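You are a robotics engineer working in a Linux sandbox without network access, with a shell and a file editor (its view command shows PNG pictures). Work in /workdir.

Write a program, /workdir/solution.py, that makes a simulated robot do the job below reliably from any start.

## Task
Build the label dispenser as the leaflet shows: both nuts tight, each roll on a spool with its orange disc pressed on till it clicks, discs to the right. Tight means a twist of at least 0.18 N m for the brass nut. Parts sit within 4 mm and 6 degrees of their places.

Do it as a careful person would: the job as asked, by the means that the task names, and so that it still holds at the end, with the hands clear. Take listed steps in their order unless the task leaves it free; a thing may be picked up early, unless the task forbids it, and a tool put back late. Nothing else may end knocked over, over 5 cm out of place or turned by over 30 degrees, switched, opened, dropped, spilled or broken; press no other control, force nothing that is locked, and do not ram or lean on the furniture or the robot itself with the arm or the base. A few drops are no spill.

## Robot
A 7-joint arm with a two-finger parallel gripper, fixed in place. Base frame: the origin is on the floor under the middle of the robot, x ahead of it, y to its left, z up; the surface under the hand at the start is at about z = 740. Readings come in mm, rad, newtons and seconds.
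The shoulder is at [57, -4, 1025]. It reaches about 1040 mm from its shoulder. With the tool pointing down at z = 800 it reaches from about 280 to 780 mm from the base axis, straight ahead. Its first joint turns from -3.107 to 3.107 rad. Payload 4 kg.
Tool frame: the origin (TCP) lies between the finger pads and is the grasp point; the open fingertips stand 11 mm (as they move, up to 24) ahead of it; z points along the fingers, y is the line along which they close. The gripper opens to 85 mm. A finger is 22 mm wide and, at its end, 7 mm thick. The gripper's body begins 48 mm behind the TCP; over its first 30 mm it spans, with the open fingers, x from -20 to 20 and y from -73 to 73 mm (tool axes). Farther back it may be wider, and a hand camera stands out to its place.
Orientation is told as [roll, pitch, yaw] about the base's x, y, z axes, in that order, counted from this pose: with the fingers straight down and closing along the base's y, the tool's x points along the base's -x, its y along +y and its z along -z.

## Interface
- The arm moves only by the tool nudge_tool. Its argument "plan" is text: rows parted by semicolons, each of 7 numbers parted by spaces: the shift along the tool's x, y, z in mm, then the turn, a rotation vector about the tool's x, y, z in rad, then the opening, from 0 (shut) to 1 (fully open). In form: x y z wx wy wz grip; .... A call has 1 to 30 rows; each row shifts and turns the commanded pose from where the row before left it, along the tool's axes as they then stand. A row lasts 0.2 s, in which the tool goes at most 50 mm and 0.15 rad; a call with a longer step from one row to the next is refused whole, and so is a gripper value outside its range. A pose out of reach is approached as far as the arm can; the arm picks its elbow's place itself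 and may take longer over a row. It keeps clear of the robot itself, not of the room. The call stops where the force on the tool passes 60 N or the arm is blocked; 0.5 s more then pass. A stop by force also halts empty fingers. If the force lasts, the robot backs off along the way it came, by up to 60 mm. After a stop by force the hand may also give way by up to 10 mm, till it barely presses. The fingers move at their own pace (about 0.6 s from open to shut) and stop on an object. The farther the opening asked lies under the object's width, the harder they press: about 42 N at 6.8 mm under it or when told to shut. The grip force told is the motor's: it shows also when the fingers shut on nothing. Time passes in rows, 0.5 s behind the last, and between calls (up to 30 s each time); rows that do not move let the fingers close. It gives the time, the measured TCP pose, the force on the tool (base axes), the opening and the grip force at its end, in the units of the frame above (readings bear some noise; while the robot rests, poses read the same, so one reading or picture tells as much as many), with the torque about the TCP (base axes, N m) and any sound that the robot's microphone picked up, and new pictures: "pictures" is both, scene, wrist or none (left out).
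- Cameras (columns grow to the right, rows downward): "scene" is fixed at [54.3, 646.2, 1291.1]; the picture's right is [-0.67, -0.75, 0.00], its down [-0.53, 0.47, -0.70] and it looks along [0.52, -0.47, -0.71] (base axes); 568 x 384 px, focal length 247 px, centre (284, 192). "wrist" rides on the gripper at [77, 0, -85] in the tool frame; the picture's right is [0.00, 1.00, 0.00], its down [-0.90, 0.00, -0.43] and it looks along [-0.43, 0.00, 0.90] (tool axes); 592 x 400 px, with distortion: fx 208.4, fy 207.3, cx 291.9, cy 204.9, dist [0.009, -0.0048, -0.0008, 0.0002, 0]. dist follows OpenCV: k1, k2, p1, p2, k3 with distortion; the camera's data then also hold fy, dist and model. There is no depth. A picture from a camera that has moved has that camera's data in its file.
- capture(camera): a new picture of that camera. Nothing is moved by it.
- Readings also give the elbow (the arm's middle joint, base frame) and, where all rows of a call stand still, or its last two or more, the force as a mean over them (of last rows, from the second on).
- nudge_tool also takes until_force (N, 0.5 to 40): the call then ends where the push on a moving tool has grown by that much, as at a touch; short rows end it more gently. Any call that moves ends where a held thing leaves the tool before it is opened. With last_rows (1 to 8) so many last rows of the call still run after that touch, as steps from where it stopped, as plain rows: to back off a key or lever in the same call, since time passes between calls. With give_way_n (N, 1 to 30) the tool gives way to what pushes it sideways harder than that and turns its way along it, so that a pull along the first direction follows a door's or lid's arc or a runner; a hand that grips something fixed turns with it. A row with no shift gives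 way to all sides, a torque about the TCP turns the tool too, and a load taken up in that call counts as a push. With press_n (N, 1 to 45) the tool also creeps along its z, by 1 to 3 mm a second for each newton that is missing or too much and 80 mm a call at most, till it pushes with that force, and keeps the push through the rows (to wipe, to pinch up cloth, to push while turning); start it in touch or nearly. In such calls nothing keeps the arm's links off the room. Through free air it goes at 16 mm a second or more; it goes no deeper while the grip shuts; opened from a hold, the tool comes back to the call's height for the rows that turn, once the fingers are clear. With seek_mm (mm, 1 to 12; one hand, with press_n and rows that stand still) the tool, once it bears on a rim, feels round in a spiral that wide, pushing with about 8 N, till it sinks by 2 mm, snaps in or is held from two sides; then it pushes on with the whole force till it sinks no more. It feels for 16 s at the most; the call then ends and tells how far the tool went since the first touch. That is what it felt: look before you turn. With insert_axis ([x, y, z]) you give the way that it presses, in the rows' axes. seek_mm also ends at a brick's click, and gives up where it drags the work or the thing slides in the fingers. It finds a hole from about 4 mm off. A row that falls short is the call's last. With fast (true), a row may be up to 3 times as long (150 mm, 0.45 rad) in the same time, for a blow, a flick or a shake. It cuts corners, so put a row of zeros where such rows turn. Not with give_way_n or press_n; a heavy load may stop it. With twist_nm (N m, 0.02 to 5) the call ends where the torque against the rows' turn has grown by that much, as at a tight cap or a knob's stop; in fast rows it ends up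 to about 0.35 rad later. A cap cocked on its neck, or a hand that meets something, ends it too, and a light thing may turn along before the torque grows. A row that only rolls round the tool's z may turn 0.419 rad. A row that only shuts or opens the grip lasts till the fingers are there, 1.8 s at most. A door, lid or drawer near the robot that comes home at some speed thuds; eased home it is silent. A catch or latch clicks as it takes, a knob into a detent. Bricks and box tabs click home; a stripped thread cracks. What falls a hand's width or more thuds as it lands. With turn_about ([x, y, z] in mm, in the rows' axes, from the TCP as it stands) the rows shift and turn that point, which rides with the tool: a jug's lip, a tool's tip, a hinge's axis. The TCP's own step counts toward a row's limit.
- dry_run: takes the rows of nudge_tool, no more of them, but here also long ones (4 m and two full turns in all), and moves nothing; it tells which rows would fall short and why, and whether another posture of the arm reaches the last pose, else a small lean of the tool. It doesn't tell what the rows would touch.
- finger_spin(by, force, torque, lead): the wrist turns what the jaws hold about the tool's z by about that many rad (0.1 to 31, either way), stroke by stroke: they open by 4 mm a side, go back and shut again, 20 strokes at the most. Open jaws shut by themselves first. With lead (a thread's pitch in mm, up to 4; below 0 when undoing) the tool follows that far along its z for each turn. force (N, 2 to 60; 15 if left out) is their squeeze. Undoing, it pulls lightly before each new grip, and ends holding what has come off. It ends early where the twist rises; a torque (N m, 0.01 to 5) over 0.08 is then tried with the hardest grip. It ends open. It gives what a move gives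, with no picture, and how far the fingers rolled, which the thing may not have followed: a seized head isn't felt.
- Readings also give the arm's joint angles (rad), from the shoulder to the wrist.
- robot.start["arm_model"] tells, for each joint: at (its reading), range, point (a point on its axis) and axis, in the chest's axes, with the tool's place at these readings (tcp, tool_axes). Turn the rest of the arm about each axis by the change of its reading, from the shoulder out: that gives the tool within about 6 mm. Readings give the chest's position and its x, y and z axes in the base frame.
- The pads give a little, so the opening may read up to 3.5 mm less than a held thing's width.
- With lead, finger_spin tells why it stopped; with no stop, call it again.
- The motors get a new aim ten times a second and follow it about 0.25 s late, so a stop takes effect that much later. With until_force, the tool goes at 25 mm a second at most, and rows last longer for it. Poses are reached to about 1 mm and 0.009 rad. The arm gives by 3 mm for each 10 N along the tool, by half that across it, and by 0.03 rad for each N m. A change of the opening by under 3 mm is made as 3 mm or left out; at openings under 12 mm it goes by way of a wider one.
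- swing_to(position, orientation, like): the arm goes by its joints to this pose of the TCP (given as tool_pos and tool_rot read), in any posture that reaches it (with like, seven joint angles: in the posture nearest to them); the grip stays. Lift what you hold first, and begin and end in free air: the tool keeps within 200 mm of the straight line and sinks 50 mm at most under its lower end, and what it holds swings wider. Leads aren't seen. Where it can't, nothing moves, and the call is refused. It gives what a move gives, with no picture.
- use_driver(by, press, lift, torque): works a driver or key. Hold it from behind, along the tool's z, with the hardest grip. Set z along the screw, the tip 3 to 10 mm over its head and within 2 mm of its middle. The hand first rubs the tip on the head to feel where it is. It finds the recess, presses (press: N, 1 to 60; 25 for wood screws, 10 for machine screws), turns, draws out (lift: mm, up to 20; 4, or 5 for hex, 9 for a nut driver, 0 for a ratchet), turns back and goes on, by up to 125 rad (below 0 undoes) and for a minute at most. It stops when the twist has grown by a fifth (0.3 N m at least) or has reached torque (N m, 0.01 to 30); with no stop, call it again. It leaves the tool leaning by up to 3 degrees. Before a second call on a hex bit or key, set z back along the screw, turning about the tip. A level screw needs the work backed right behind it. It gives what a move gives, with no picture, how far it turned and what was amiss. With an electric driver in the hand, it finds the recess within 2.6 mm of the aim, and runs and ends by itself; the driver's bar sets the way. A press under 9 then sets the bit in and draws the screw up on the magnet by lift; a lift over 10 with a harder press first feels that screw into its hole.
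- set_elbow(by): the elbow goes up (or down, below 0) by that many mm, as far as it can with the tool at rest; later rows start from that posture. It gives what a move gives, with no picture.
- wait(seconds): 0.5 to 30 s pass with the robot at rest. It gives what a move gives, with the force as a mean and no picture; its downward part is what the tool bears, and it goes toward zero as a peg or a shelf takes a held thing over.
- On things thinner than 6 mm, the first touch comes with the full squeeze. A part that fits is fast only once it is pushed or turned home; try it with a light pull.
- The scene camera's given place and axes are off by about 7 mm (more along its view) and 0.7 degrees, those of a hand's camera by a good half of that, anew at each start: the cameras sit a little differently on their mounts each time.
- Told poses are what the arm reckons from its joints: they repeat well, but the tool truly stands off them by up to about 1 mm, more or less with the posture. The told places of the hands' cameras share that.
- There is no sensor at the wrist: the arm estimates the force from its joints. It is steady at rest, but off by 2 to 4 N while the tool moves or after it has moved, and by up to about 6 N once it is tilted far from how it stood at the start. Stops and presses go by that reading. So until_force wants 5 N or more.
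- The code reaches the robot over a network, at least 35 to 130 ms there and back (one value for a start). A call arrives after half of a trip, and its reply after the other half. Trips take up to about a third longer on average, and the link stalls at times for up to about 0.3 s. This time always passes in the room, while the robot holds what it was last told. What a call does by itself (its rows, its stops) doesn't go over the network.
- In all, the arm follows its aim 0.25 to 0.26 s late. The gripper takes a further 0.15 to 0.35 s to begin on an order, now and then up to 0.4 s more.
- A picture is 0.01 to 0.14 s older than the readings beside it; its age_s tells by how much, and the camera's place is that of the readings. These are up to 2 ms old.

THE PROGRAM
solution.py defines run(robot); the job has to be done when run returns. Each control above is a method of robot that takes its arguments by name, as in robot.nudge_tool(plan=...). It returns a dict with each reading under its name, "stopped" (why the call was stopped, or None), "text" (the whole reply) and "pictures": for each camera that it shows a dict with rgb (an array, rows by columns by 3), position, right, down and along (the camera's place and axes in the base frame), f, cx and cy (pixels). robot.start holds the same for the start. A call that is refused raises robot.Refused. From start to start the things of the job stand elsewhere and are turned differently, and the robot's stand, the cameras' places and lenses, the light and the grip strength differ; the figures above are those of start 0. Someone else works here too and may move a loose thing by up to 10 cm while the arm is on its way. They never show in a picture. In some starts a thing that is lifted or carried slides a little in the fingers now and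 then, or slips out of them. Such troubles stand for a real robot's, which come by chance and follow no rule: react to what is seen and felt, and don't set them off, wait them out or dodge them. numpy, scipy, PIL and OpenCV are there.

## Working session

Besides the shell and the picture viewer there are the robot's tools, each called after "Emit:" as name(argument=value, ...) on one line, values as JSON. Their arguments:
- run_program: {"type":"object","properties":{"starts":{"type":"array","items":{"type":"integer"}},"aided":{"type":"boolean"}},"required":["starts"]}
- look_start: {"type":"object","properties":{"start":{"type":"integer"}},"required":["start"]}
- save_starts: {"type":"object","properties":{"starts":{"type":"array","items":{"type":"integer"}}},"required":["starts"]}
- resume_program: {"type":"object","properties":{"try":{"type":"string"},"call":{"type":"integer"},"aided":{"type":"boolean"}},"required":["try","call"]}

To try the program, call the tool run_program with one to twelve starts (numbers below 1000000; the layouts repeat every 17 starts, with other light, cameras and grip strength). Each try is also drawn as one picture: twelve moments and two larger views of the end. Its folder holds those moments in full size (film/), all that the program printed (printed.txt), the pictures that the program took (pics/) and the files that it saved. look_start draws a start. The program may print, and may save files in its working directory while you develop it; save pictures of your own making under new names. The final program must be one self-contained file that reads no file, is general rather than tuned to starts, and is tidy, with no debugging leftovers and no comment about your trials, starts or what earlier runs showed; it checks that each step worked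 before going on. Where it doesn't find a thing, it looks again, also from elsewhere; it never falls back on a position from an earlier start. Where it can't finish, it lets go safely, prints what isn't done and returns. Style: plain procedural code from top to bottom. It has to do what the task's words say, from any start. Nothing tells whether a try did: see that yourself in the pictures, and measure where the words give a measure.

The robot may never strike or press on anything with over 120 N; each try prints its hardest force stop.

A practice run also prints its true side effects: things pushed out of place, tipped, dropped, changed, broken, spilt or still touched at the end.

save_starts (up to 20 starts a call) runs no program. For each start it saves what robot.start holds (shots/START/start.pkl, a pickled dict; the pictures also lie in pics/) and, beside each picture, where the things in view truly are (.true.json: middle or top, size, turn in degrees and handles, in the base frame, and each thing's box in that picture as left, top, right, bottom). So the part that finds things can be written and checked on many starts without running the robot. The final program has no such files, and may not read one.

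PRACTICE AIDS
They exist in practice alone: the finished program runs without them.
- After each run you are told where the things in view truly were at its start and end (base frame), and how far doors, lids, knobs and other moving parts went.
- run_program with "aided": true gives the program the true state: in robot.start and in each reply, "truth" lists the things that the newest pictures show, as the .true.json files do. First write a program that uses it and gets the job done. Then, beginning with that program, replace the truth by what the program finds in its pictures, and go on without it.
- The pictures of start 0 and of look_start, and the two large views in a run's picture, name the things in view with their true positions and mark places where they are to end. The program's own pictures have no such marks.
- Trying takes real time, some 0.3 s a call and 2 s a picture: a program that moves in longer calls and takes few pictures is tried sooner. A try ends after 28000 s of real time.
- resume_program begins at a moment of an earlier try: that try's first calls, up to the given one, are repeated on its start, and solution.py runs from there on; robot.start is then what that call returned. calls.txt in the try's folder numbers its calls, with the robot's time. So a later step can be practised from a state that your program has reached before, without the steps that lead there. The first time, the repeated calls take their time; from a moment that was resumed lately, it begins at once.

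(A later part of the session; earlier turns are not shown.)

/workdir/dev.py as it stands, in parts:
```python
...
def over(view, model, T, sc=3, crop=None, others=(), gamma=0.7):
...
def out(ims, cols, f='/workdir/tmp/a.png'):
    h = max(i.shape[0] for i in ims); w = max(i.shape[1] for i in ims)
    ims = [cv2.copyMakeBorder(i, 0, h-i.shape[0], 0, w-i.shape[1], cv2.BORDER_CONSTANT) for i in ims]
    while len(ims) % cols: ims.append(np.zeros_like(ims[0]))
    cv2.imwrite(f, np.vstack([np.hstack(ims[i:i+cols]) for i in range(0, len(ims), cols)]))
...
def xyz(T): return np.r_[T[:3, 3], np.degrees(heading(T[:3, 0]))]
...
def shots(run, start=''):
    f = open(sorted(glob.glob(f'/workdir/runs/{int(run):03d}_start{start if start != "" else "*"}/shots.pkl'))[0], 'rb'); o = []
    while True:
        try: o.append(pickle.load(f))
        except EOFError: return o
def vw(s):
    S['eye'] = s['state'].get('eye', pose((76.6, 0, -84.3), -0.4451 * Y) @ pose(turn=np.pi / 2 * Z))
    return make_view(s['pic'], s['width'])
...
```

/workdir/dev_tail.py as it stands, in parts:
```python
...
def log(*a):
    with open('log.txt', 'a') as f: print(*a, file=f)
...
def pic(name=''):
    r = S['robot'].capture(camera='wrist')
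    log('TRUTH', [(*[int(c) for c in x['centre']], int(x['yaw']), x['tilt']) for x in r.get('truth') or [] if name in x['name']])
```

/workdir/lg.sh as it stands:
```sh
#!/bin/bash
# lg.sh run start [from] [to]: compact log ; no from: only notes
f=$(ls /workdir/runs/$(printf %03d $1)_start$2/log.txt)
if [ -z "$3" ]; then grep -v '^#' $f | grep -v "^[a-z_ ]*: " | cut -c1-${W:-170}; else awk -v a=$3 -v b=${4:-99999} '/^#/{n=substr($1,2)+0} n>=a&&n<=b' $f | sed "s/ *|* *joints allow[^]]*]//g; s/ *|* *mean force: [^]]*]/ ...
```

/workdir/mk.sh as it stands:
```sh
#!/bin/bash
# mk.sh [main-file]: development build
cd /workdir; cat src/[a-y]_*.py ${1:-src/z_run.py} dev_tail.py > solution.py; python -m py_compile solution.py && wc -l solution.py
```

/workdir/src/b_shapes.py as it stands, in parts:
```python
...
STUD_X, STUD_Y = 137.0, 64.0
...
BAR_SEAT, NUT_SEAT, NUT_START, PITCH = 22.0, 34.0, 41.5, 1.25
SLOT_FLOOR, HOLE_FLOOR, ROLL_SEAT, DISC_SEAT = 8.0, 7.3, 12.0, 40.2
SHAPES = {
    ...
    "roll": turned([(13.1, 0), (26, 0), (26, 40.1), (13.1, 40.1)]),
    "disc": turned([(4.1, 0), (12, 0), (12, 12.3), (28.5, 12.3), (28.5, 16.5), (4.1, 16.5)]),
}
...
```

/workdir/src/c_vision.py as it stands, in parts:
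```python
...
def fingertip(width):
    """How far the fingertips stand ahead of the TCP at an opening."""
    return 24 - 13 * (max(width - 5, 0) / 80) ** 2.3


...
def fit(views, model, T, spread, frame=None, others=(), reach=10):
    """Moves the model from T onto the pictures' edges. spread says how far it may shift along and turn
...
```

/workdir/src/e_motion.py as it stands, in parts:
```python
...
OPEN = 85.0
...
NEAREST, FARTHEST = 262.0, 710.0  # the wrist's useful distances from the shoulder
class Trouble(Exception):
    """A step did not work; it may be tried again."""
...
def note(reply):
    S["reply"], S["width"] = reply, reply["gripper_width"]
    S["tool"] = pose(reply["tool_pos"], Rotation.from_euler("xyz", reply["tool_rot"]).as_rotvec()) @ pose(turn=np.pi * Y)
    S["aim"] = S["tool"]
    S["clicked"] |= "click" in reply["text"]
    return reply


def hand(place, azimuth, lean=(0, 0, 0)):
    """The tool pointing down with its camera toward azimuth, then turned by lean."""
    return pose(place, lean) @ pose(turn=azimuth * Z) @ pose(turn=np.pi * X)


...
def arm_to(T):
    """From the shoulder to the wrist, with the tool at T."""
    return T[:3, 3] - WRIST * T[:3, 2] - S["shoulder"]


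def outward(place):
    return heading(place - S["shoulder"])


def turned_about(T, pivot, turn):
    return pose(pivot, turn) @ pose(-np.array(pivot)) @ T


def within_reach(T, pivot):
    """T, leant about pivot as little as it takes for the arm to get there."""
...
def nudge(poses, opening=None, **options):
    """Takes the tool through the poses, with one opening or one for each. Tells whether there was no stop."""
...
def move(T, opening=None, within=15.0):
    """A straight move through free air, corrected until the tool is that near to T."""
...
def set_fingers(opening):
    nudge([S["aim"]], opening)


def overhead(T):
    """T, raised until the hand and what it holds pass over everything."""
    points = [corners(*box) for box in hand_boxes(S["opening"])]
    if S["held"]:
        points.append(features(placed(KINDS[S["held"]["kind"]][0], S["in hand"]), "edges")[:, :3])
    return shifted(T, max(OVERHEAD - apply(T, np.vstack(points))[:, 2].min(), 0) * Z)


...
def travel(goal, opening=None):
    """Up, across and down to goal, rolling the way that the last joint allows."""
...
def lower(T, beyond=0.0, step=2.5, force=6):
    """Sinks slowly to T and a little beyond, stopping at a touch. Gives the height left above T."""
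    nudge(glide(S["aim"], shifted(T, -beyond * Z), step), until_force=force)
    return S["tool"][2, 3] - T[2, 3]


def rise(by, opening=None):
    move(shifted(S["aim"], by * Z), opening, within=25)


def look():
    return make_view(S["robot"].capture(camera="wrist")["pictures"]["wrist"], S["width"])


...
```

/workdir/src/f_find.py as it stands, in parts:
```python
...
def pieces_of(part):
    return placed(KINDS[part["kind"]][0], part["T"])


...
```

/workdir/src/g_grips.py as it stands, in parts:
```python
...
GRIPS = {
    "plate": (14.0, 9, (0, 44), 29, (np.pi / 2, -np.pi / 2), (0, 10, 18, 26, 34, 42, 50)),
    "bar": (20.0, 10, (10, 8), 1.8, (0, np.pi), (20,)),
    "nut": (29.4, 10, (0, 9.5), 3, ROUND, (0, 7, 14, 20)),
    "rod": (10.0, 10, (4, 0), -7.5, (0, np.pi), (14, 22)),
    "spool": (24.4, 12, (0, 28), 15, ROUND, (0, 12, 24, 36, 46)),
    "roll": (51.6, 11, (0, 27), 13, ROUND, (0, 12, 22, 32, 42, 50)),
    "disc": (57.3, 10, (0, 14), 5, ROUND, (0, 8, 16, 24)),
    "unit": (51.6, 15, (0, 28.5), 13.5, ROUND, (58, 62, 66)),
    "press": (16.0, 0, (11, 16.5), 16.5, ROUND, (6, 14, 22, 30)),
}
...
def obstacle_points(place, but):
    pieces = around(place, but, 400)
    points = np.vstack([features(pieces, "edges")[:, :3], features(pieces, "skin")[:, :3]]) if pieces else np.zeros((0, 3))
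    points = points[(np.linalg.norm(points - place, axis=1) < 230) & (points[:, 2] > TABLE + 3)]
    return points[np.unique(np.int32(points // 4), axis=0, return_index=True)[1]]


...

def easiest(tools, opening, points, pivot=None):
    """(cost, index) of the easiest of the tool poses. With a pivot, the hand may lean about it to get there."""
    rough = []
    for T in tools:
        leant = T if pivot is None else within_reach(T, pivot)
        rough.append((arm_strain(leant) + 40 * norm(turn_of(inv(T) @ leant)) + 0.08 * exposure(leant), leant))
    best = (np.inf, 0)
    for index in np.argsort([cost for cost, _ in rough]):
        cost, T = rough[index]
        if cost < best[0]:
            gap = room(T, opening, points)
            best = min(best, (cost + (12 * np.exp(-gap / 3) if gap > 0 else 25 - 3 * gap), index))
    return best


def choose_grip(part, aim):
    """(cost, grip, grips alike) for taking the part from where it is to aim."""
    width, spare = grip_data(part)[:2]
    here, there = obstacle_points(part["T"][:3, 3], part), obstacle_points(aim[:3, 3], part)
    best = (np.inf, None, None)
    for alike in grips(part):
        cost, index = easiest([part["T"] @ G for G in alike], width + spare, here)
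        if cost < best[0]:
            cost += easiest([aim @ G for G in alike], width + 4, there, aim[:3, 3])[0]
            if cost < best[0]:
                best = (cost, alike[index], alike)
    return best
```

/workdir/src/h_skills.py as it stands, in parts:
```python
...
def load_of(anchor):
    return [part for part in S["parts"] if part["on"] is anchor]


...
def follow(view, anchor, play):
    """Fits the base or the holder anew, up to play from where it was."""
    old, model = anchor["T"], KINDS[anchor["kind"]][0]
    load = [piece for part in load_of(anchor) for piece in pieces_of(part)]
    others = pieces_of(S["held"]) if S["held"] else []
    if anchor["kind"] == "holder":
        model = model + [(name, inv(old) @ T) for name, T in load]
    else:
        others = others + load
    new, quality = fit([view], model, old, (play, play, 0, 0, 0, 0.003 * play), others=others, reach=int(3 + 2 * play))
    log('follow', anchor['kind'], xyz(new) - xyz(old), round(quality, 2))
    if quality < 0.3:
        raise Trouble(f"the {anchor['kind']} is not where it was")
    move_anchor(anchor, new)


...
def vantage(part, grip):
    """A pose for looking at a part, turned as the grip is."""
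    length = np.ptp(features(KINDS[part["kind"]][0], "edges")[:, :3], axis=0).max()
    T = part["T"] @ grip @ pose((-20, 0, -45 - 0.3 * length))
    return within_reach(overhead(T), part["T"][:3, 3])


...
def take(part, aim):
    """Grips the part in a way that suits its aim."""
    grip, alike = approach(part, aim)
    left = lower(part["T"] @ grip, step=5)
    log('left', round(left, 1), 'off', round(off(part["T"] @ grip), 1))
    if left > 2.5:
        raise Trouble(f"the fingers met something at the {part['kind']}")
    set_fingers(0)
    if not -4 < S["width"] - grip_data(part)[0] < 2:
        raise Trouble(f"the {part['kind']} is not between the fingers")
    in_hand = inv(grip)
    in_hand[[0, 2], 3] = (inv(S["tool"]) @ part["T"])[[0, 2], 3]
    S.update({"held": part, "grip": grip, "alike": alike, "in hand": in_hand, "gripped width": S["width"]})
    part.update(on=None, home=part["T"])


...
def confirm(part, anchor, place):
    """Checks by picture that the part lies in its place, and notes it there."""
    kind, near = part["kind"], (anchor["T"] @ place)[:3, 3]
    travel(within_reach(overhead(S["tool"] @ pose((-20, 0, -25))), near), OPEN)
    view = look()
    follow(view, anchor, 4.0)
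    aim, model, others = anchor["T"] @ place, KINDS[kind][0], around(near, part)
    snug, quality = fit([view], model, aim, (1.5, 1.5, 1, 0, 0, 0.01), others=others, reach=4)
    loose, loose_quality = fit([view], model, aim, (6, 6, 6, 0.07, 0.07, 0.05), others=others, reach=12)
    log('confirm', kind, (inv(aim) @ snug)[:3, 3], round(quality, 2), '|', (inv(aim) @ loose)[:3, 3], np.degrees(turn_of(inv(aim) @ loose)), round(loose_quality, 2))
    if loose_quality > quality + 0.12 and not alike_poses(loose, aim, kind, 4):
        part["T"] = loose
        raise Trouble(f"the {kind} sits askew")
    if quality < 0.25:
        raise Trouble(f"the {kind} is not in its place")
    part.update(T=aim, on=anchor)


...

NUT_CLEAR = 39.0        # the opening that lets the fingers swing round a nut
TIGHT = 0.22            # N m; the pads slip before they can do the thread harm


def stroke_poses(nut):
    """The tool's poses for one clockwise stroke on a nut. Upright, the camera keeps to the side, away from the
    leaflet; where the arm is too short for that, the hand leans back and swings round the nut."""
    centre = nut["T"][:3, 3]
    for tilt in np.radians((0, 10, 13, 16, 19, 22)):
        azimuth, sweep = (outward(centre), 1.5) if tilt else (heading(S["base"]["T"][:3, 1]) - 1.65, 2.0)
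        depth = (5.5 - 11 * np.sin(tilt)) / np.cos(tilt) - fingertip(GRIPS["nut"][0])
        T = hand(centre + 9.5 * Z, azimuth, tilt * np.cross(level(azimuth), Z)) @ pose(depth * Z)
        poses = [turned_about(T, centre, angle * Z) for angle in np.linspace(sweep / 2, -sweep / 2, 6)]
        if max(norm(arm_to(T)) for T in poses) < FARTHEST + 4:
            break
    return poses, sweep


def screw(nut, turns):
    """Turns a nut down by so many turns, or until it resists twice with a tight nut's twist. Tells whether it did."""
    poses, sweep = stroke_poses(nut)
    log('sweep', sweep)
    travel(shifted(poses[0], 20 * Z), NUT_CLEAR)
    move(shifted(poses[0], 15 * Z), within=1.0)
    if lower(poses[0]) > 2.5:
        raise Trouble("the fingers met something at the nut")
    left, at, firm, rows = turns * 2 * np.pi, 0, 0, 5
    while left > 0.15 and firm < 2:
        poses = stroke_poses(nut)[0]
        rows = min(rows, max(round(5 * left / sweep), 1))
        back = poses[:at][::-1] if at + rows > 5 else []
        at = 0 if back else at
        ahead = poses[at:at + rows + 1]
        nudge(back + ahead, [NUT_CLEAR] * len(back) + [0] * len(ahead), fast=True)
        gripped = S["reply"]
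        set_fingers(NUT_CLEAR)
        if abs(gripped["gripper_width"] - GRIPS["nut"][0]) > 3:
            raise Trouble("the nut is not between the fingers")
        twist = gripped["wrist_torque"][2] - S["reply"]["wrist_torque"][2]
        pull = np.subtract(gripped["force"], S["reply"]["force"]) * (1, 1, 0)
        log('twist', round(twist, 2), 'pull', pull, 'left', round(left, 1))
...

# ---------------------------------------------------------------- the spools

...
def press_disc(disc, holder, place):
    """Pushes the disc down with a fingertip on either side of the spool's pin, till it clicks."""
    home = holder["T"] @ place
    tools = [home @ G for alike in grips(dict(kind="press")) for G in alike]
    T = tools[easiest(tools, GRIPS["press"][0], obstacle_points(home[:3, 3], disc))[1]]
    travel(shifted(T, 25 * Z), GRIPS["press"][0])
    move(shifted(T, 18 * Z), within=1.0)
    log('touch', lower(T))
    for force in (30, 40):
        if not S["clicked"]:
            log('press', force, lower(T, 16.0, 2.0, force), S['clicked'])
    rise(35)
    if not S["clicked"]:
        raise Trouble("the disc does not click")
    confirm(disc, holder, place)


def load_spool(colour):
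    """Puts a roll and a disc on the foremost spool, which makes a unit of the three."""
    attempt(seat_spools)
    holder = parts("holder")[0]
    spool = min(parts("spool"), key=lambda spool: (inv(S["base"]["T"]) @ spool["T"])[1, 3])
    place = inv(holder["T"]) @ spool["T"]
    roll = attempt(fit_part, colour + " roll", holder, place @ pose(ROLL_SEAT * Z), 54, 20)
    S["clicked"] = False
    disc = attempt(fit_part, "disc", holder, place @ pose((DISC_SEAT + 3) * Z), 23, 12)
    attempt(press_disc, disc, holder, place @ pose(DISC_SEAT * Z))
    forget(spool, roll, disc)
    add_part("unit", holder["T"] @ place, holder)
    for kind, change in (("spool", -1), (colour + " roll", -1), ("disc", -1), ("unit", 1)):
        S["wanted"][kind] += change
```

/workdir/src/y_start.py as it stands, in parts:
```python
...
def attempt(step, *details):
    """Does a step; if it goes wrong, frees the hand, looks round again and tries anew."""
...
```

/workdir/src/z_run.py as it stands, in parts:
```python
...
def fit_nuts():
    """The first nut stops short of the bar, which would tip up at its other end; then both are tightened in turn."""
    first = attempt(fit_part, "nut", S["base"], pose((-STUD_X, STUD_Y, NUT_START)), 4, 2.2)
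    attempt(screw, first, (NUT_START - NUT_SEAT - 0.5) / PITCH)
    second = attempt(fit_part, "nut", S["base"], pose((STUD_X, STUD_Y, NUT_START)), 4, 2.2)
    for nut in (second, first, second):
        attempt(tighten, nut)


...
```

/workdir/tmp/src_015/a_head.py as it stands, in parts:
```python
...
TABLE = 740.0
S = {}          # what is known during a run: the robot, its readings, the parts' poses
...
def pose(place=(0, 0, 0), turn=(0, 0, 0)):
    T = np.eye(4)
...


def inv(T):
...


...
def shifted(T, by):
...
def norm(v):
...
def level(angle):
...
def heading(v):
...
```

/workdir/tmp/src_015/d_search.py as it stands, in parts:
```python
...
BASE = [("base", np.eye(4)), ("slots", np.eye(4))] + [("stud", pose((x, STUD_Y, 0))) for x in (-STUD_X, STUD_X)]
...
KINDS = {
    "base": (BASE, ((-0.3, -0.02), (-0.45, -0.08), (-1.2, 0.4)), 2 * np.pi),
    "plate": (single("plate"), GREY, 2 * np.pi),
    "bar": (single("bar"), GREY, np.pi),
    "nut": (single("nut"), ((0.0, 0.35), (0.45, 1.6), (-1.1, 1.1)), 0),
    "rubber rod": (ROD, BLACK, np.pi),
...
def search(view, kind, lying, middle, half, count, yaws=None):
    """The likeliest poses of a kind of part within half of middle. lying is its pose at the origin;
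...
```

```bash
cd /workdir && for s in 17 20 21; do echo "== $s"; ./lg.sh 16 $s | grep -E '^twist|^sweep|TROUBLE the nut|^TRUTH' | awk '/^twist/{printf "%s@%s ", $2, $NF; next} {print "\n" $0}' | grep -v '^$' | cut -c1-900; done; grep -h "screw" runs/016_start17/log.txt | sed -n '95,112p' | cut -c1-150
```

```text
== 17
sweep 2.0
0.03@35.2 0.0@33.2 -0.01@31.2 -0.01@29.2 0.03@27.2 0.0@25.2 0.02@23.2 0.01@21.2 -0.02@19.2 -0.01@17.2 0.01@15.2 0.03@13.2 0.01@11.2 0.05@9.2 0.02@7.2 -0.02@5.2 0.0@3.2 0.03@1.2 
TRUTH [(38, 452, 747, 39, 0), (414, 545, 782, 131, 0)]
sweep 2.0
-0.01@56.5 0.03@54.5 0.03@52.5 0.03@50.5 0.01@48.5 0.0@46.5 0.02@44.5 0.0@42.5 0.01@40.5 0.0@38.5 0.07@36.5 0.01@34.5 0.09@32.5 0.06@30.5 0.04@28.5 0.02@26.5 0.05@24.5 -0.04@22.5 0.14@20.5 0.05@18.5 0.02@18.1 -0.08@17.3 0.19@16.1 0.14@14.5 0.01@14.1 0.32@13.7 0.05@12.9 0.22@12.5 
TRUTH [(608, 348, 781, 5, 0), (416, 543, 782, 130, 0)]
sweep 2.0
0.12@21.3 0.06@19.3 0.02@18.9 0.4@18.1 -0.07@16.9 0.28@16.5 
TRUTH [(608, 348, 781, 5, 0), (415, 542, 781, -59, 0)]
sweep 2.0
0.09@18.8 -0.04@16.8 0.05@14.8 -0.02@12.8 0.04@10.8 -0.16@8.8 0.05@6.8 0.08@4.8 0.14@2.8 0.24@0.8 0.21@0.4 
TRUTH [(608, 347, 781, 5, 0), (415, 542, 781, -59, 0)]
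TROUBLE the nut does not get tight
sweep 2.0
0.18@18.8 0.15@16.8 0.21@16.4 0.36@16.0 0.06@15.6 0.29@15.2 
TRUTH [(608, 347, 781, 5, 0), (415, 542, 781, -59, 0)]
== 20
sweep 2.0
-0.01@35.2 0.1@33.2 -0.03@31.2 -0.02@29.2 -0.03@27.2 -0.03@25.2 0.0@23.2 0.26@21.2 0.06@19.2 -0.03@18.8 0.0@18.0 0.04@16.8 0.03@15.2 -0.04@13.2 -0.03@11.2 -0.02@9.2 -0.06@7.2 0.06@5.2 -0.03@3.2 -0.03@1.2 
TRUTH [(68, 553, 747, -122, 0), (388, 610, 782, -11, 0)]
sweep 2.0
0.25@56.5 0.05@54.5 -0.03@54.1 -0.01@53.3 0.15@52.1 0.15@50.5 0.02@50.1 0.02@49.7 -0.06@48.9 -0.06@47.7 0.01@46.1 0.03@44.1 0.14@42.1 -0.01@40.1 0.03@39.7 -0.08@38.9 0.01@37.7 -0.01@36.1 -0.03@34.1 -0.14@32.1 0.0@30.1 0.14@28.1 -0.03@26.1 0.05@25.7 -0.22@24.9 0.16@23.7 -0.09@22.1 -0.14@21.7 0.03@20.9 0.01@19.7 0.3@18.1 
TRUTH [(589, 423, 781, 78, 0), (389, 610, 782, -11, 0)]
sweep 2.0
0.11@21.3 0.06@19.3 0.36@18.9 -0.14@18.1 0.36@17.7 
TRUTH [(589, 423, 781, 78, 0), (389, 610, 781, -176, 0)]
sweep 2.0
0.41@18.8 0.16@16.8 0.12@16.4 0.22@16.0 
TRUTH [(589, 423, 781, 78, 0), (389, 610, 781, -176, 0)]
== 21
sweep 2.0
0.07@35.2 -0.11@33.2 -0.04@31.2 -0.05@29.2 0.02@27.2 -0.01@25.2 0.07@23.2 -0.05@21.2 -0.01@19.2 0.02@17.2 -0.04@15.2 0.02@13.2 0.03@11.2 -0.03@9.2 -0.04@7.2 -0.09@5.2 -0.03@3.2 -0.06@1.2 
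TRUTH [(419, 484, 782, 9, 0)]
TROUBLE the nut sits askew
TROUBLE the nut is not in its place
sweep 2.0
0.0@56.5 
TROUBLE the nut is not between the fingers
sweep 2.0
TROUBLE the nut is not between the fingers
sweep 2.0
TROUBLE the nut is not between the fingers
sweep 2.0
TROUBLE the nut is not between the fingers
sweep 2.0
TROUBLE the nut is not between the fingers
#236 fit_nuts>attempt>tighten>screw 7 {'fast': True} t481 [608.3, 347.4, 799.8] F [1.0, 1.8, 0.7] M [0.0, 0.03, 0.07] w 29.5 33.8 q [ 0.5  1.1 -0.2  0
#237 fit_nuts>attempt>tighten>screw>set_fingers 1  t482 [608.8, 346.6, 801.2] F [0.8, -0.1, 0.3] M [0.09, 0.04, 0.06] w 39.6 0.1 q [ 0.5  1.1 -0.3  0.
#238 fit_nuts>attempt>tighten>screw 3 {'fast': True} t485 [608.5, 347.4, 800.1] F [2.3, 2.2, -1.9] M [-0.28, 0.22, 0.38] w 29.3 34.3 q [ 0.7  1.   0.3
#239 fit_nuts>attempt>tighten>screw>set_fingers 1  t486 [608.4, 347.6, 800.9] F [-0.3, 2.1, 0.6] M [-0.3, -0.12, 0.06] w 39.2 0.0 q [ 0.7  1.   0.3  1
#240 fit_nuts>attempt>tighten>screw 2 {'fast': True} t488 [608.6, 346.4, 799.9] F [-0.2, -1.6, -1.3] M [0.15, -0.14, 0.06] w 29.3 34.0 q [ 0.8  1.1  0
#241 fit_nuts>attempt>tighten>screw>set_fingers 1  t489 [608.8, 346.8, 800.8] F [0.9, -0.3, -0.8] M [0.07, 0.01, 0.01] w 39.2 0.0 q [ 0.8  1.1  0.6  1
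#242 fit_nuts>attempt>tighten>screw 7 {'fast': True} t492 [608.3, 347.2, 801.2] F [0.0, 1.6, -0.5] M [-0.18, 0.12, 0.25] w 30.0 33.7 q [ 0.6  1.   0. 
#243 fit_nuts>attempt>tighten>screw>set_fingers 1  t493 [609.3, 347.0, 802.3] F [2.7, 2.4, -1.0] M [-0.37, 0.28, 0.03] w 38.8 0.0 q [ 0.6  1.   0.   1
#244 fit_nuts>attempt>tighten>screw>pic PIC 37
#245 fit_nuts>attempt>tighten>screw>rise>move 2  t494 [609.0, 347.0, 837.3] F [0.0, -0.5, 1.1] M [0.09, -0.06, -0.07] w 38.8 0.1 q [ 0.6  1.   0.   0.
#248 fit_nuts>attempt>tighten>screw>travel 9  t499 [412.6, 542.3, 845.3] F [0.7, 0.6, -0.7] M [0.02, 0.06, -0.05] w 38.8 0.2 q [ 1.   1.  -0.1  0.9  0
#249 fit_nuts>attempt>tighten>screw>travel>move 2  t500 [414.0, 543.4, 821.8] F [0.4, 0.7, 1.1] M [0.0, -0.07, 0.08] w 38.8 0.0 q [ 1.   1.  -0.1  0.9
#250 fit_nuts>attempt>tighten>screw>move 1  t501 [413.6, 542.5, 816.8] F [0.8, 1.6, 0.3] M [-0.28, -0.09, 0.0] w 38.8 0.0 q [ 0.9  1.  -0.1  1.   0.1 
#251 fit_nuts>attempt>tighten>screw>lower 8 {'until_force': 6} t503 [414.0, 543.2, 802.3] F [0.7, 0.9, 0.9] M [-0.08, 0.0, 0.03] w 38.8 0.0 q [ 1.   1
#252 fit_nuts>attempt>tighten>screw 6 {'fast': True} t506 [415.2, 543.7, 801.2] F [3.8, 1.7, 0.1] M [0.09, 0.0, 0.13] w 29.5 33.6 q [ 1.4  1.2  1.2  1
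#253 fit_nuts>attempt>tighten>screw>set_fingers 1  t507 [415.2, 543.7, 801.4] F [1.1, 0.3, 0.0] M [-0.08, 0.07, 0.01] w 39.6 0.0 q [ 1.4  1.2  1.1  1.
#254 fit_nuts>attempt>tighten>screw 7 {'fast': True} t510 [413.2, 542.2, 802.5] F [-0.3, 1.4, 0.2] M [-0.14, -0.1, 0.08] w 30.0 34.5 q [ 1.   1.   0.1
#255 fit_nuts>attempt>tighten>screw>set_fingers 1  t511 [413.1, 541.9, 802.1] F [-0.2, 1.2, -1.2] M [-0.26, -0.02, 0.02] w 38.8 0.2 q [ 1.   1.   0.1 
```

```bash
cd /workdir && cat > t16.py <<'E'
import re, sys, numpy as np
np.set_printoptions(suppress=True, precision=2, linewidth=220)
for run in sys.argv[1:]:
    L = [l for l in open(f'runs/{run}/log.txt') if l.startswith('#') and 'screw' in l]
    seq = []
    for l in L:
        m = re.search(r't\d+ \[(.*?)\] F \[(.*?)\] M \[(.*?)\] w ([\d.]+) ([\d.]+) q \[(.*?)\]', l)
        if 'travel' in l and 'move' not in l and seq:
            A = np.array(seq); seq = []
            print('grip', A[::2, 0]); print('open', A[1::2, 0]); print('w   ', A[::2, 1]); print('q6', A[0, 2:], '\n')
        if m and ("'fast'" in l or 'set_fingers' in l): seq.append([float(m[3].split(',')[2]), float(m[4]), *map(float, m[6].split())])
    A = np.array(seq); print('grip', A[::2, 0]); print('open', A[1::2, 0]); print('w   ', A[::2, 1])
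E
python t16.py 016_start20
```

```text
grip [0.09 0.23 0.17 0.2  0.21 0.25 0.25 0.35 0.12 0.14 0.14 0.27 0.2  0.23 0.2  0.13 0.14 0.27 0.16 0.25]
open [0.1  0.13 0.2  0.22 0.24 0.28 0.25 0.09 0.06 0.17 0.14 0.23 0.17 0.27 0.23 0.15 0.2  0.21 0.19 0.28]
w    [29.9 29.7 29.3 29.3 29.7 29.9 29.9 29.7 28.8 28.8 29.7 29.9 29.9 29.9 29.7 29.3 29.3 29.7 29.9 29.9]
q6 [ 1.3  1.3  1.1  0.7 -1.   1.5 -2.6] 

grip [ 0.39  0.24  0.27  0.13  0.3   0.29  0.14  0.25  0.08  0.17  0.2   0.21  0.31  0.26  0.17  0.23  0.21  0.19  0.15  0.22  0.02  0.27  0.08  0.18  0.08  0.29  0.05 -0.03  0.16  0.28  0.47]
open [0.14 0.19 0.3  0.14 0.15 0.14 0.12 0.23 0.14 0.23 0.19 0.18 0.17 0.27 0.14 0.31 0.2  0.2  0.18 0.36 0.02 0.13 0.11 0.13 0.3  0.13 0.14 0.11 0.13 0.27 0.17]
w    [29.3 29.7 29.9 29.3 29.3 29.3 29.7 29.7 28.8 29.7 29.9 29.3 29.3 29.7 29.7 29.3 29.9 29.9 29.7 28.8 29.3 29.7 29.9 29.7 29.9 29.3 29.7 29.7 29.9 29.3 29.3]
q6 [ 1.   1.2  1.   0.8 -0.9  1.4 -2.2] 

grip [0.28 0.15 0.46 0.17 0.4 ]
open [0.17 0.09 0.1  0.31 0.04]
w    [29.9 29.9 29.3 29.3 29.7]
q6 [ 1.3  1.3  1.1  0.7 -1.   1.5 -2.6] 

grip [0.62 0.39 0.27 0.34]
open [0.21 0.23 0.15 0.12]
w    [29.3 29.3 29.7 29.9]
```

```bash
cd /workdir && cat > t17.py <<'E'
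from dev import *
def follow2(view, anchor, play, start):
    old = anchor['T']; model = KINDS[anchor['kind']][0] + [(n, inv(old) @ T) for p in load_of(anchor) for n, T in pieces_of(p)]
    others = pieces_of(S['held']) if S['held'] else []
    return fit([view], model, start, (play, play, 0, 0, 0, 0.003 * play), others=others, reach=int(3 + 2 * play))
def follow1(view, anchor, play, start):
    old = anchor['T']
    others = (pieces_of(S['held']) if S['held'] else []) + [(n, start @ inv(old) @ T) for p in load_of(anchor) for n, T in pieces_of(p)]
    return fit([view], BASE, start, (play, play, 0, 0, 0, 0.003 * play), others=others, reach=int(3 + 2 * play))
for st in (17, 21):
    sh = shots(16, st)
    for i, s in enumerate(sh):
        if not ('bring' in s['name'] or 'confirm' in s['name']) or 'fit_plates' in s['name'] or 'fit_roll' in s['name']: continue
        S.update(s['state']); v = vw(s)
        if S['held']: S['held']['T'] = v['tool'] @ S['in hand']
        tb = [t for t in s['truth'] if 'base' in t['name']]
        tb = np.r_[tb[0]['centre'][:2], tb[0]['yaw']] if tb else np.zeros(3)
        B = S['base']['T']; t0 = time.time()
        r = [f(v, S['base'], 6, B) for f in (follow1, follow2)]
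        print(st, i, s['name'][:9], s['name'][-12:], tb, *[f"{xyz(T)[[0,1,3]] - tb} {q:.2f}" for T, q in r], round(time.time() - t0, 1))
E
python t17.py
```

```text
17 26 fit_bar>a t>bring>look [469. 405. -45.] [ 0.52 -0.62 -0.49] 0.72 [ 0.82 -0.06 -0.51] 0.65 0.2
17 27 fit_bar>a confirm>look [469. 405. -45.] [ 1.34 -0.49 -0.38] 0.51 [ 1.34  0.04 -0.59] 0.56 0.1
17 30 fit_nuts> t>bring>look [469. 405. -45.] [ 1.31 -1.32 -0.59] 0.54 [ 1.67 -0.75 -0.34] 0.60 0.1
17 31 fit_nuts> confirm>look [469. 405. -45.] [-0.89 -3.1  -0.38] 0.63 [ 1.45 -0.24 -0.35] 0.59 0.1
17 35 fit_nuts> t>bring>look [467. 403. -44.] [ 0.53 -0.07 -0.44] 0.84 [ 0.79 -0.1  -0.31] 0.76 0.1
17 36 fit_nuts> confirm>look [467. 403. -44.] [ 0.56  0.03 -0.43] 0.65 [ 0.82 -0.07 -0.4 ] 0.63 0.2
17 38 fit_nuts> confirm>look [467. 400. -45.] [ 0.08  0.29 -0.46] 0.71 [ 0.16  0.11 -0.45] 0.60 0.2
17 40 fit_nuts> confirm>look [466. 400. -45.] [0.9  0.18 0.11] 0.74 [ 1.23 -1.3  -0.54] 0.48 0.2
17 51 fit_nuts> confirm>look [466. 399. -45.] [ 0.59  0.21 -0.38] 0.71 [ 0.78  0.07 -0.4 ] 0.62 0.2
17 54 fit_rods> t>bring>look [466. 399. -45.] [ 0.79 -0.34 -0.38] 0.77 [ 1.33 -0.18 -0.58] 0.67 0.2
17 55 fit_rods> confirm>look [466. 399. -45.] [ 0.41  0.15 -0.39] 0.66 [ 0.89 -0.02 -0.55] 0.60 0.2
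17 58 fit_rods> t>bring>look [466. 399. -45.] [ 0.45  0.04 -0.44] 0.72 [ 1.14  0.06 -0.53] 0.64 0.2
17 59 fit_rods> confirm>look [466. 399. -45.] [ 0.44 -0.32 -0.52] 0.70 [ 1.13 -0.34 -0.6 ] 0.58 0.2
21 26 fit_bar>a t>bring>look [473. 342. -44.] [ 0.62  0.19 -0.37] 0.66 [ 0.79  0.38 -0.4 ] 0.61 0.1
21 27 fit_bar>a confirm>look [473. 342. -44.] [ 6.15  5.97 -0.27] 0.42 [ 1.    0.42 -0.33] 0.54 0.1
21 30 fit_nuts> t>bring>look [473. 342. -44.] [ 0.26 -0.26 -0.16] 0.72 [ 0.88  0.93 -0.71] 0.40 0.1
21 31 fit_nuts> confirm>look [473. 342. -44.] [ 0.61 -0.32 -0.46] 0.59 [ 0.52  0.16 -0.51] 0.56 0.1
21 35 fit_nuts> t>bring>look [473. 342. -44.] [-0.27  0.7  -0.32] 0.81 [-0.23  0.33 -0.3 ] 0.62 0.1
21 36 fit_nuts> confirm>look [473. 342. -44.] [ 3.53  4.37 -0.21] 0.64 [ 0.03  0.46 -0.25] 0.59 0.1
21 47 fit_nuts> t>bring>look [472. 340. -45.] [ 0.06 -0.14 -0.26] 0.75 [ 0.   -0.28 -0.41] 0.73 0.1
21 48 fit_nuts> confirm>look [472. 340. -45.] [ 4.79  5.02 -0.24] 0.73 [-0.25 -0.27 -0.37] 0.67 0.1
21 77 fit_nuts> t>bring>look [472. 340. -45.] [-0.06 -1.15 -0.14] 0.78 [ 0.13 -0.65 -0.35] 0.65 0.1
21 78 fit_nuts> confirm>look [472. 340. -45.] [-0.94  0.54 -0.16] 0.71 [-0.44 -0.1  -0.36] 0.59 0.1
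```

```bash
cd /workdir && cat > t18.py <<'E'
from dev import *
ims = []
for st, i in ((21, 30), (17, 40)):
    s = shots(16, st)[i]; S.update(s['state']); v = vw(s); anchor = S['base']
    if S['held']: S['held']['T'] = v['tool'] @ S['in hand']
    old = anchor['T']; model = KINDS[anchor['kind']][0] + [(n, inv(old) @ T) for p in load_of(anchor) for n, T in pieces_of(p)]
    others = pieces_of(S['held']) if S['held'] else []
    for play in (2, 4, 6, 10):
        T, q = fit([v], model, old, (play, play, 0, 0, 0, 0.003 * play), others=others, reach=int(3 + 2 * play)); print(play, xyz(T), round(q, 2))
        T2, q = fit([v], model, T, (2, 2, 0, 0, 0, 0.008), others=others, reach=5); print('   ', xyz(T2), round(q, 2))
        if play == 6: ims.append(over(v, model, T, 2, (1100, 520), others))
out(ims, 1)
E
python t18.py
```

```text
2 [473.87 342.96 740.   -44.71] 0.4
    [473.83 342.88 740.   -44.73] 0.4
4 [473.88 342.94 740.   -44.72] 0.4
    [473.84 342.86 740.   -44.74] 0.4
6 [473.88 342.93 740.   -44.71] 0.4
    [473.69 342.63 740.   -44.64] 0.43
10 [473.88 342.94 740.   -44.72] 0.39
    [473.67 342.54 740.   -44.59] 0.44
2 [467.2  398.68 740.   -45.52] 0.46
    [467.16 398.69 740.   -45.62] 0.48
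4 [467.26 398.7  740.   -45.54] 0.48
    [467.18 398.67 740.   -45.57] 0.47
6 [467.23 398.7  740.   -45.54] 0.48
    [467.14 398.63 740.   -45.6 ] 0.48
10 [467.17 398.67 740.   -45.57] 0.48
    [467.16 398.69 740.   -45.61] 0.48
```

View /workdir/tmp/a.png

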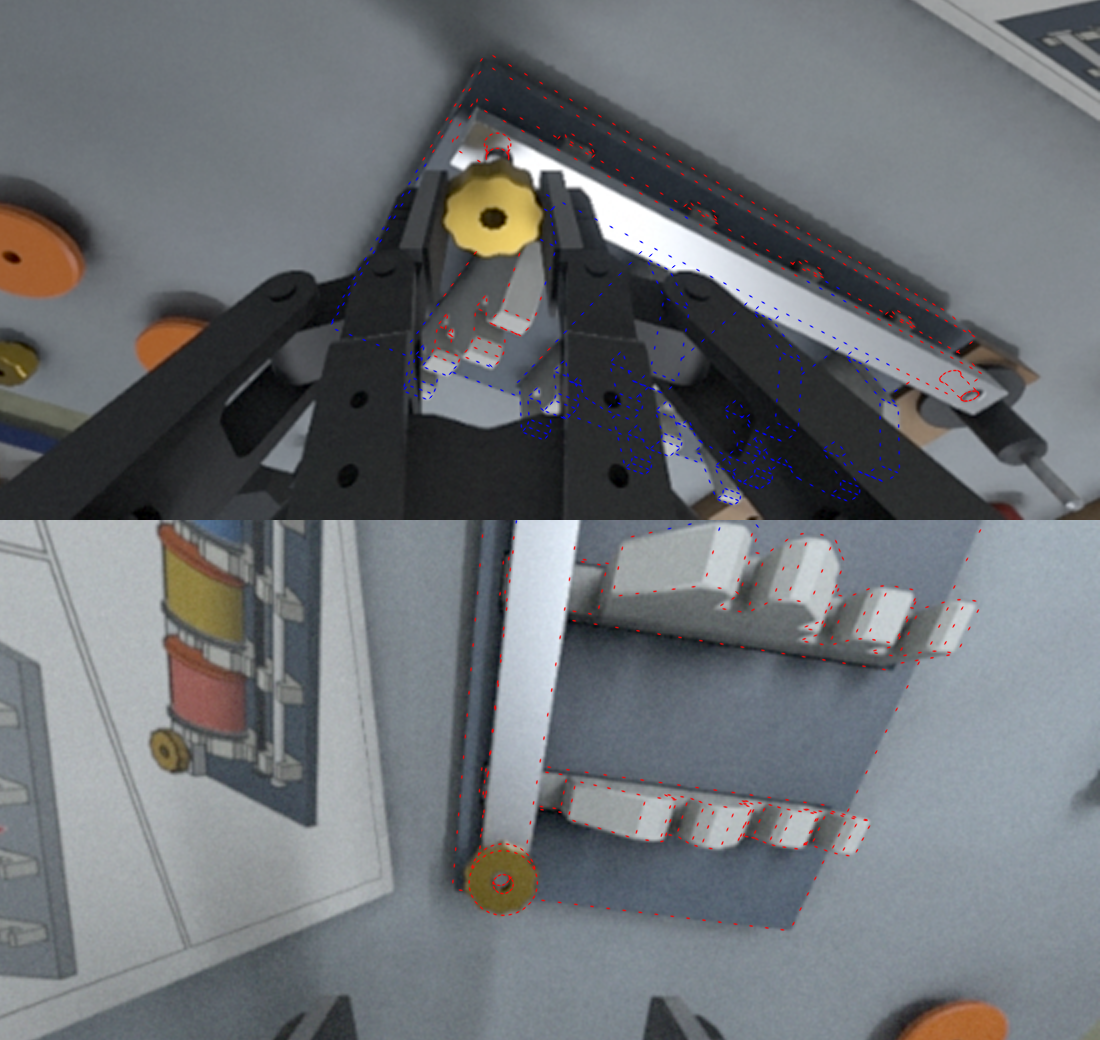

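```bash
cd /workdir && cp -r src tmp/src_016 && python - <<'E'
import re
def sub(f, a, b):
    s = open('src/' + f).read(); assert s.count(a) == 1, (f, a, s.count(a)); open('src/' + f, 'w').write(s.replace(a, b))
sub('b_shapes.py', '8.0, 7.3, 12.0, 40.2', '8.0, 7.3, 12.0, 41.5')
sub('b_shapes.py', '(12, 12.3), (28.5, 12.3), (28.5, 16.5), (4.1, 16.5)', '(12, 13.5), (27.8, 13.5), (27.8, 17.2), (4.1, 17.2)')
sub('e_motion.py', '''S["clicked"] |= "click" in reply["text"]''', '''S["clicked"] |= "snap" in reply["text"] or "click" in reply["text"]''')
sub('g_grips.py', '"disc": (57.3, 10, (0, 14), 5,', '"disc": (57.0, 10, (0, 15), 5.5,')
sub('g_grips.py', '(11, 16.5), 16.5,', '(11, 17.2), 17.2,')
sub('g_grips.py', 'width + spare, here)', 'width + spare, here, part["T"][:3, 3])')
sub('g_grips.py', '''def easiest(tools, opening, points, pivot=None):
    """(cost, index) of the easiest of the tool poses. With a pivot, the hand may lean about it to get there."""''',
'''def easiest(tools, opening, points, pivot):
    """(cost, index) of the easiest of the tool poses. The hand may lean about the pivot to get there."""''')
sub('g_grips.py', 'leant = T if pivot is None else within_reach(T, pivot)', 'leant = within_reach(T, pivot)')
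sub('h_skills.py', '''    old, model = anchor["T"], KINDS[anchor["kind"]][0]
    load = [piece for part in load_of(anchor) for piece in pieces_of(part)]
    others = pieces_of(S["held"]) if S["held"] else []
    if anchor["kind"] == "holder":
        model = model + [(name, inv(old) @ T) for name, T in load]
    else:
        others = others + load
''', '''    old = anchor["T"]
    model = [(name, inv(old) @ T) for part in [anchor, *load_of(anchor)] for name, T in pieces_of(part)]
    others = pieces_of(S["held"]) if S["held"] else []
''')
sub('h_skills.py', '''        T = part["T"] @ grip
        top =''', '''        T = within_reach(part["T"] @ grip, part["T"][:3, 3])
        top =''')
sub('h_skills.py', '''    left = lower(part["T"] @ grip, step=5)
''', '''    left = lower(within_reach(part["T"] @ grip, part["T"][:3, 3]), step=5)
''')
s = open('src/h_skills.py').read()
a, b = s.index('NUT_CLEAR = '), s.index('# ---------------------------------------------------------------- the spools')
s = s[:a] + '''NUT_CLEAR = 39.0        # the opening that lets the fingers swing round a nut
TIGHT = 0.18            # N m; the pads slip over the nut's flutes before they can do the thread harm


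def stroke_poses(nut, count):
    """The tool's poses along one clockwise stroke on a nut, and the stroke's angle. Upright, the camera keeps to the
    side, away from the leaflet; where the arm is too short for that, the hand leans back and swings round the nut."""
    centre = nut["T"][:3, 3]
    for tilt in np.radians((0, 10, 13, 16, 19, 22)):
        azimuth, sweep = (outward(centre), 1.5) if tilt else (heading(S["base"]["T"][:3, 1]) - 1.65, 2.0)
        depth = (5.5 - 11 * np.sin(tilt)) / np.cos(tilt) - fingertip(GRIPS["nut"][0])
        T = hand(centre + 9.5 * Z, azimuth, tilt * np.cross(level(azimuth), Z)) @ pose(depth * Z)
        poses = [turned_about(T, centre, angle * Z) for angle in np.linspace(sweep / 2, -sweep / 2, count)]
        if max(norm(arm_to(T)) for T in poses) < FARTHEST + 4:
            break
    return poses, sweep


def straddle(nut):
    """Sets the open fingers down round a nut on its stud."""
    T = stroke_poses(nut, 6)[0][-1]
    travel(within_reach(overhead(T @ pose((-20, 0, -40))), nut["T"][:3, 3]), OPEN)
    follow(look(), S["base"], 8.0)
    T = stroke_poses(nut, 6)[0][-1]
    move(shifted(T, 30 * Z), NUT_CLEAR)
    move(shifted(T, 15 * Z), within=1.0)
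    if lower(T) > 2.5:
        raise Trouble("the fingers met something at the nut")


def screw(nut, turns):
    """Turns the nut between the fingers down, stroke by stroke."""
    for _ in range(round(turns * 2 * np.pi / stroke_poses(nut, 6)[1])):
        poses, sweep = stroke_poses(nut, 6)
        nudge([S["aim"]] + poses[-2::-1] + poses, [NUT_CLEAR] * 6 + [0] * 6, fast=True)
        log('stroke', S["reply"]["wrist_torque"][2], S["reply"]["force"], S["width"])
        if abs(S["width"] - GRIPS["nut"][0]) > 3:
            raise Trouble("the nut is not between the fingers")
        nut["T"] = shifted(nut["T"], -min(PITCH * sweep / (2 * np.pi), nut["T"][2, 3] - TABLE - NUT_SEAT) * Z)
    set_fingers(NUT_CLEAR)


def holding_twist(nut):
    """The twist with which the nut resists the fingers. Single readings are rough, so the highest of several short
    turns are set against those of the same turns with open fingers."""
    poses = stroke_poses(nut, 21)[0]
    highest = []
    for opening in (NUT_CLEAR, 0):
        nudge(poses[16:7:-4] + [poses[8]], [NUT_CLEAR] * 3 + [opening], fast=True)
        twists = []
        for T in poses[13:]:
            nudge([T], fast=True)
            twists.append(S["reply"]["wrist_torque"][2])
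        log('twists', opening, np.array(twists))
        highest.append(np.mean(sorted(twists)[-3:]))
    set_fingers(NUT_CLEAR)
    return highest[1] - highest[0]


def turns_left(nut):
    return (nut["T"][2, 3] - TABLE - NUT_SEAT) / PITCH


def run_down(nut):
    """Turns a nut down to half a turn short of the bar."""
    straddle(nut)
    screw(nut, turns_left(nut) - 0.5)
    pic('nut')
    rise(35)


def tighten(nut):
    straddle(nut)
    screw(nut, turns_left(nut) and turns_left(nut) + 0.4)
    for turns in (0.3, 0.3, 0.6, 1, 2, 3):
        twist = holding_twist(nut)
        log('holding', round(twist, 2))
        if twist >= TIGHT:
            pic('nut')
            rise(35)
            x = STUD_X * np.sign((inv(S["base"]["T"]) @ nut["T"])[0, 3])
            return confirm(nut, S["base"], pose((x, STUD_Y, NUT_SEAT)))
        screw(nut, turns)
    raise Trouble("the nut does not get tight")


''' + s[b:]
open('src/h_skills.py', 'w').write(s)
sub('h_skills.py', 'obstacle_points(home[:3, 3], disc))[1]]', 'obstacle_points(home[:3, 3], disc), home[:3, 3])[1]]\n    T = within_reach(T, home[:3, 3])')
sub('h_skills.py', 'pose((DISC_SEAT + 3) * Z), 23, 12)', 'pose((DISC_SEAT + 1.5) * Z), 23, 12)')
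sub('h_skills.py', '    follow(view, anchor, 4.0)', '    follow(view, anchor, 6.0)')
sub('z_run.py', 'attempt(screw, first, (NUT_START - NUT_SEAT - 0.5) / PITCH)', 'attempt(run_down, first)')
sub('z_run.py', '23, 14)', '23, 7)')
E
grep -n "def follow" -A12 src/h_skills.py; ./mk.sh
```

```text
14:def follow(view, anchor, play):
15-    """Fits the base or the holder anew, up to play from where it was."""
16-    old = anchor["T"]
17-    model = [(name, inv(old) @ T) for part in [anchor, *load_of(anchor)] for name, T in pieces_of(part)]
18-    others = pieces_of(S["held"]) if S["held"] else []
19-    new, quality = fit([view], model, old, (play, play, 0, 0, 0, 0.003 * play), others=others, reach=int(3 + 2 * play))
20-    log('follow', anchor['kind'], xyz(new) - xyz(old), round(quality, 2))
21-    if quality < 0.3:
22-        raise Trouble(f"the {anchor['kind']} is not where it was")
23-    move_anchor(anchor, new)
24-
25-
26-def least_score(kind):
1472 solution.py
```

```bash
cd /workdir && python - <<'E'
def sub(f, a, b):
    s = open('src/' + f).read(); assert s.count(a) == 1, (f, a, s.count(a)); open('src/' + f, 'w').write(s.replace(a, b))
sub('h_skills.py', 'nudge(poses[16:7:-4] + [poses[8]], [NUT_CLEAR] * 3 + [opening], fast=True)', 'nudge([poses[16], poses[12], poses[12]], [NUT_CLEAR, NUT_CLEAR, opening], fast=True)')
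sub('h_skills.py', 'turns_left(nut) and turns_left(nut) + 0.4', 'turns_left(nut) + 0.4')
E
./mk.sh
```

```text
1472 solution.py
```

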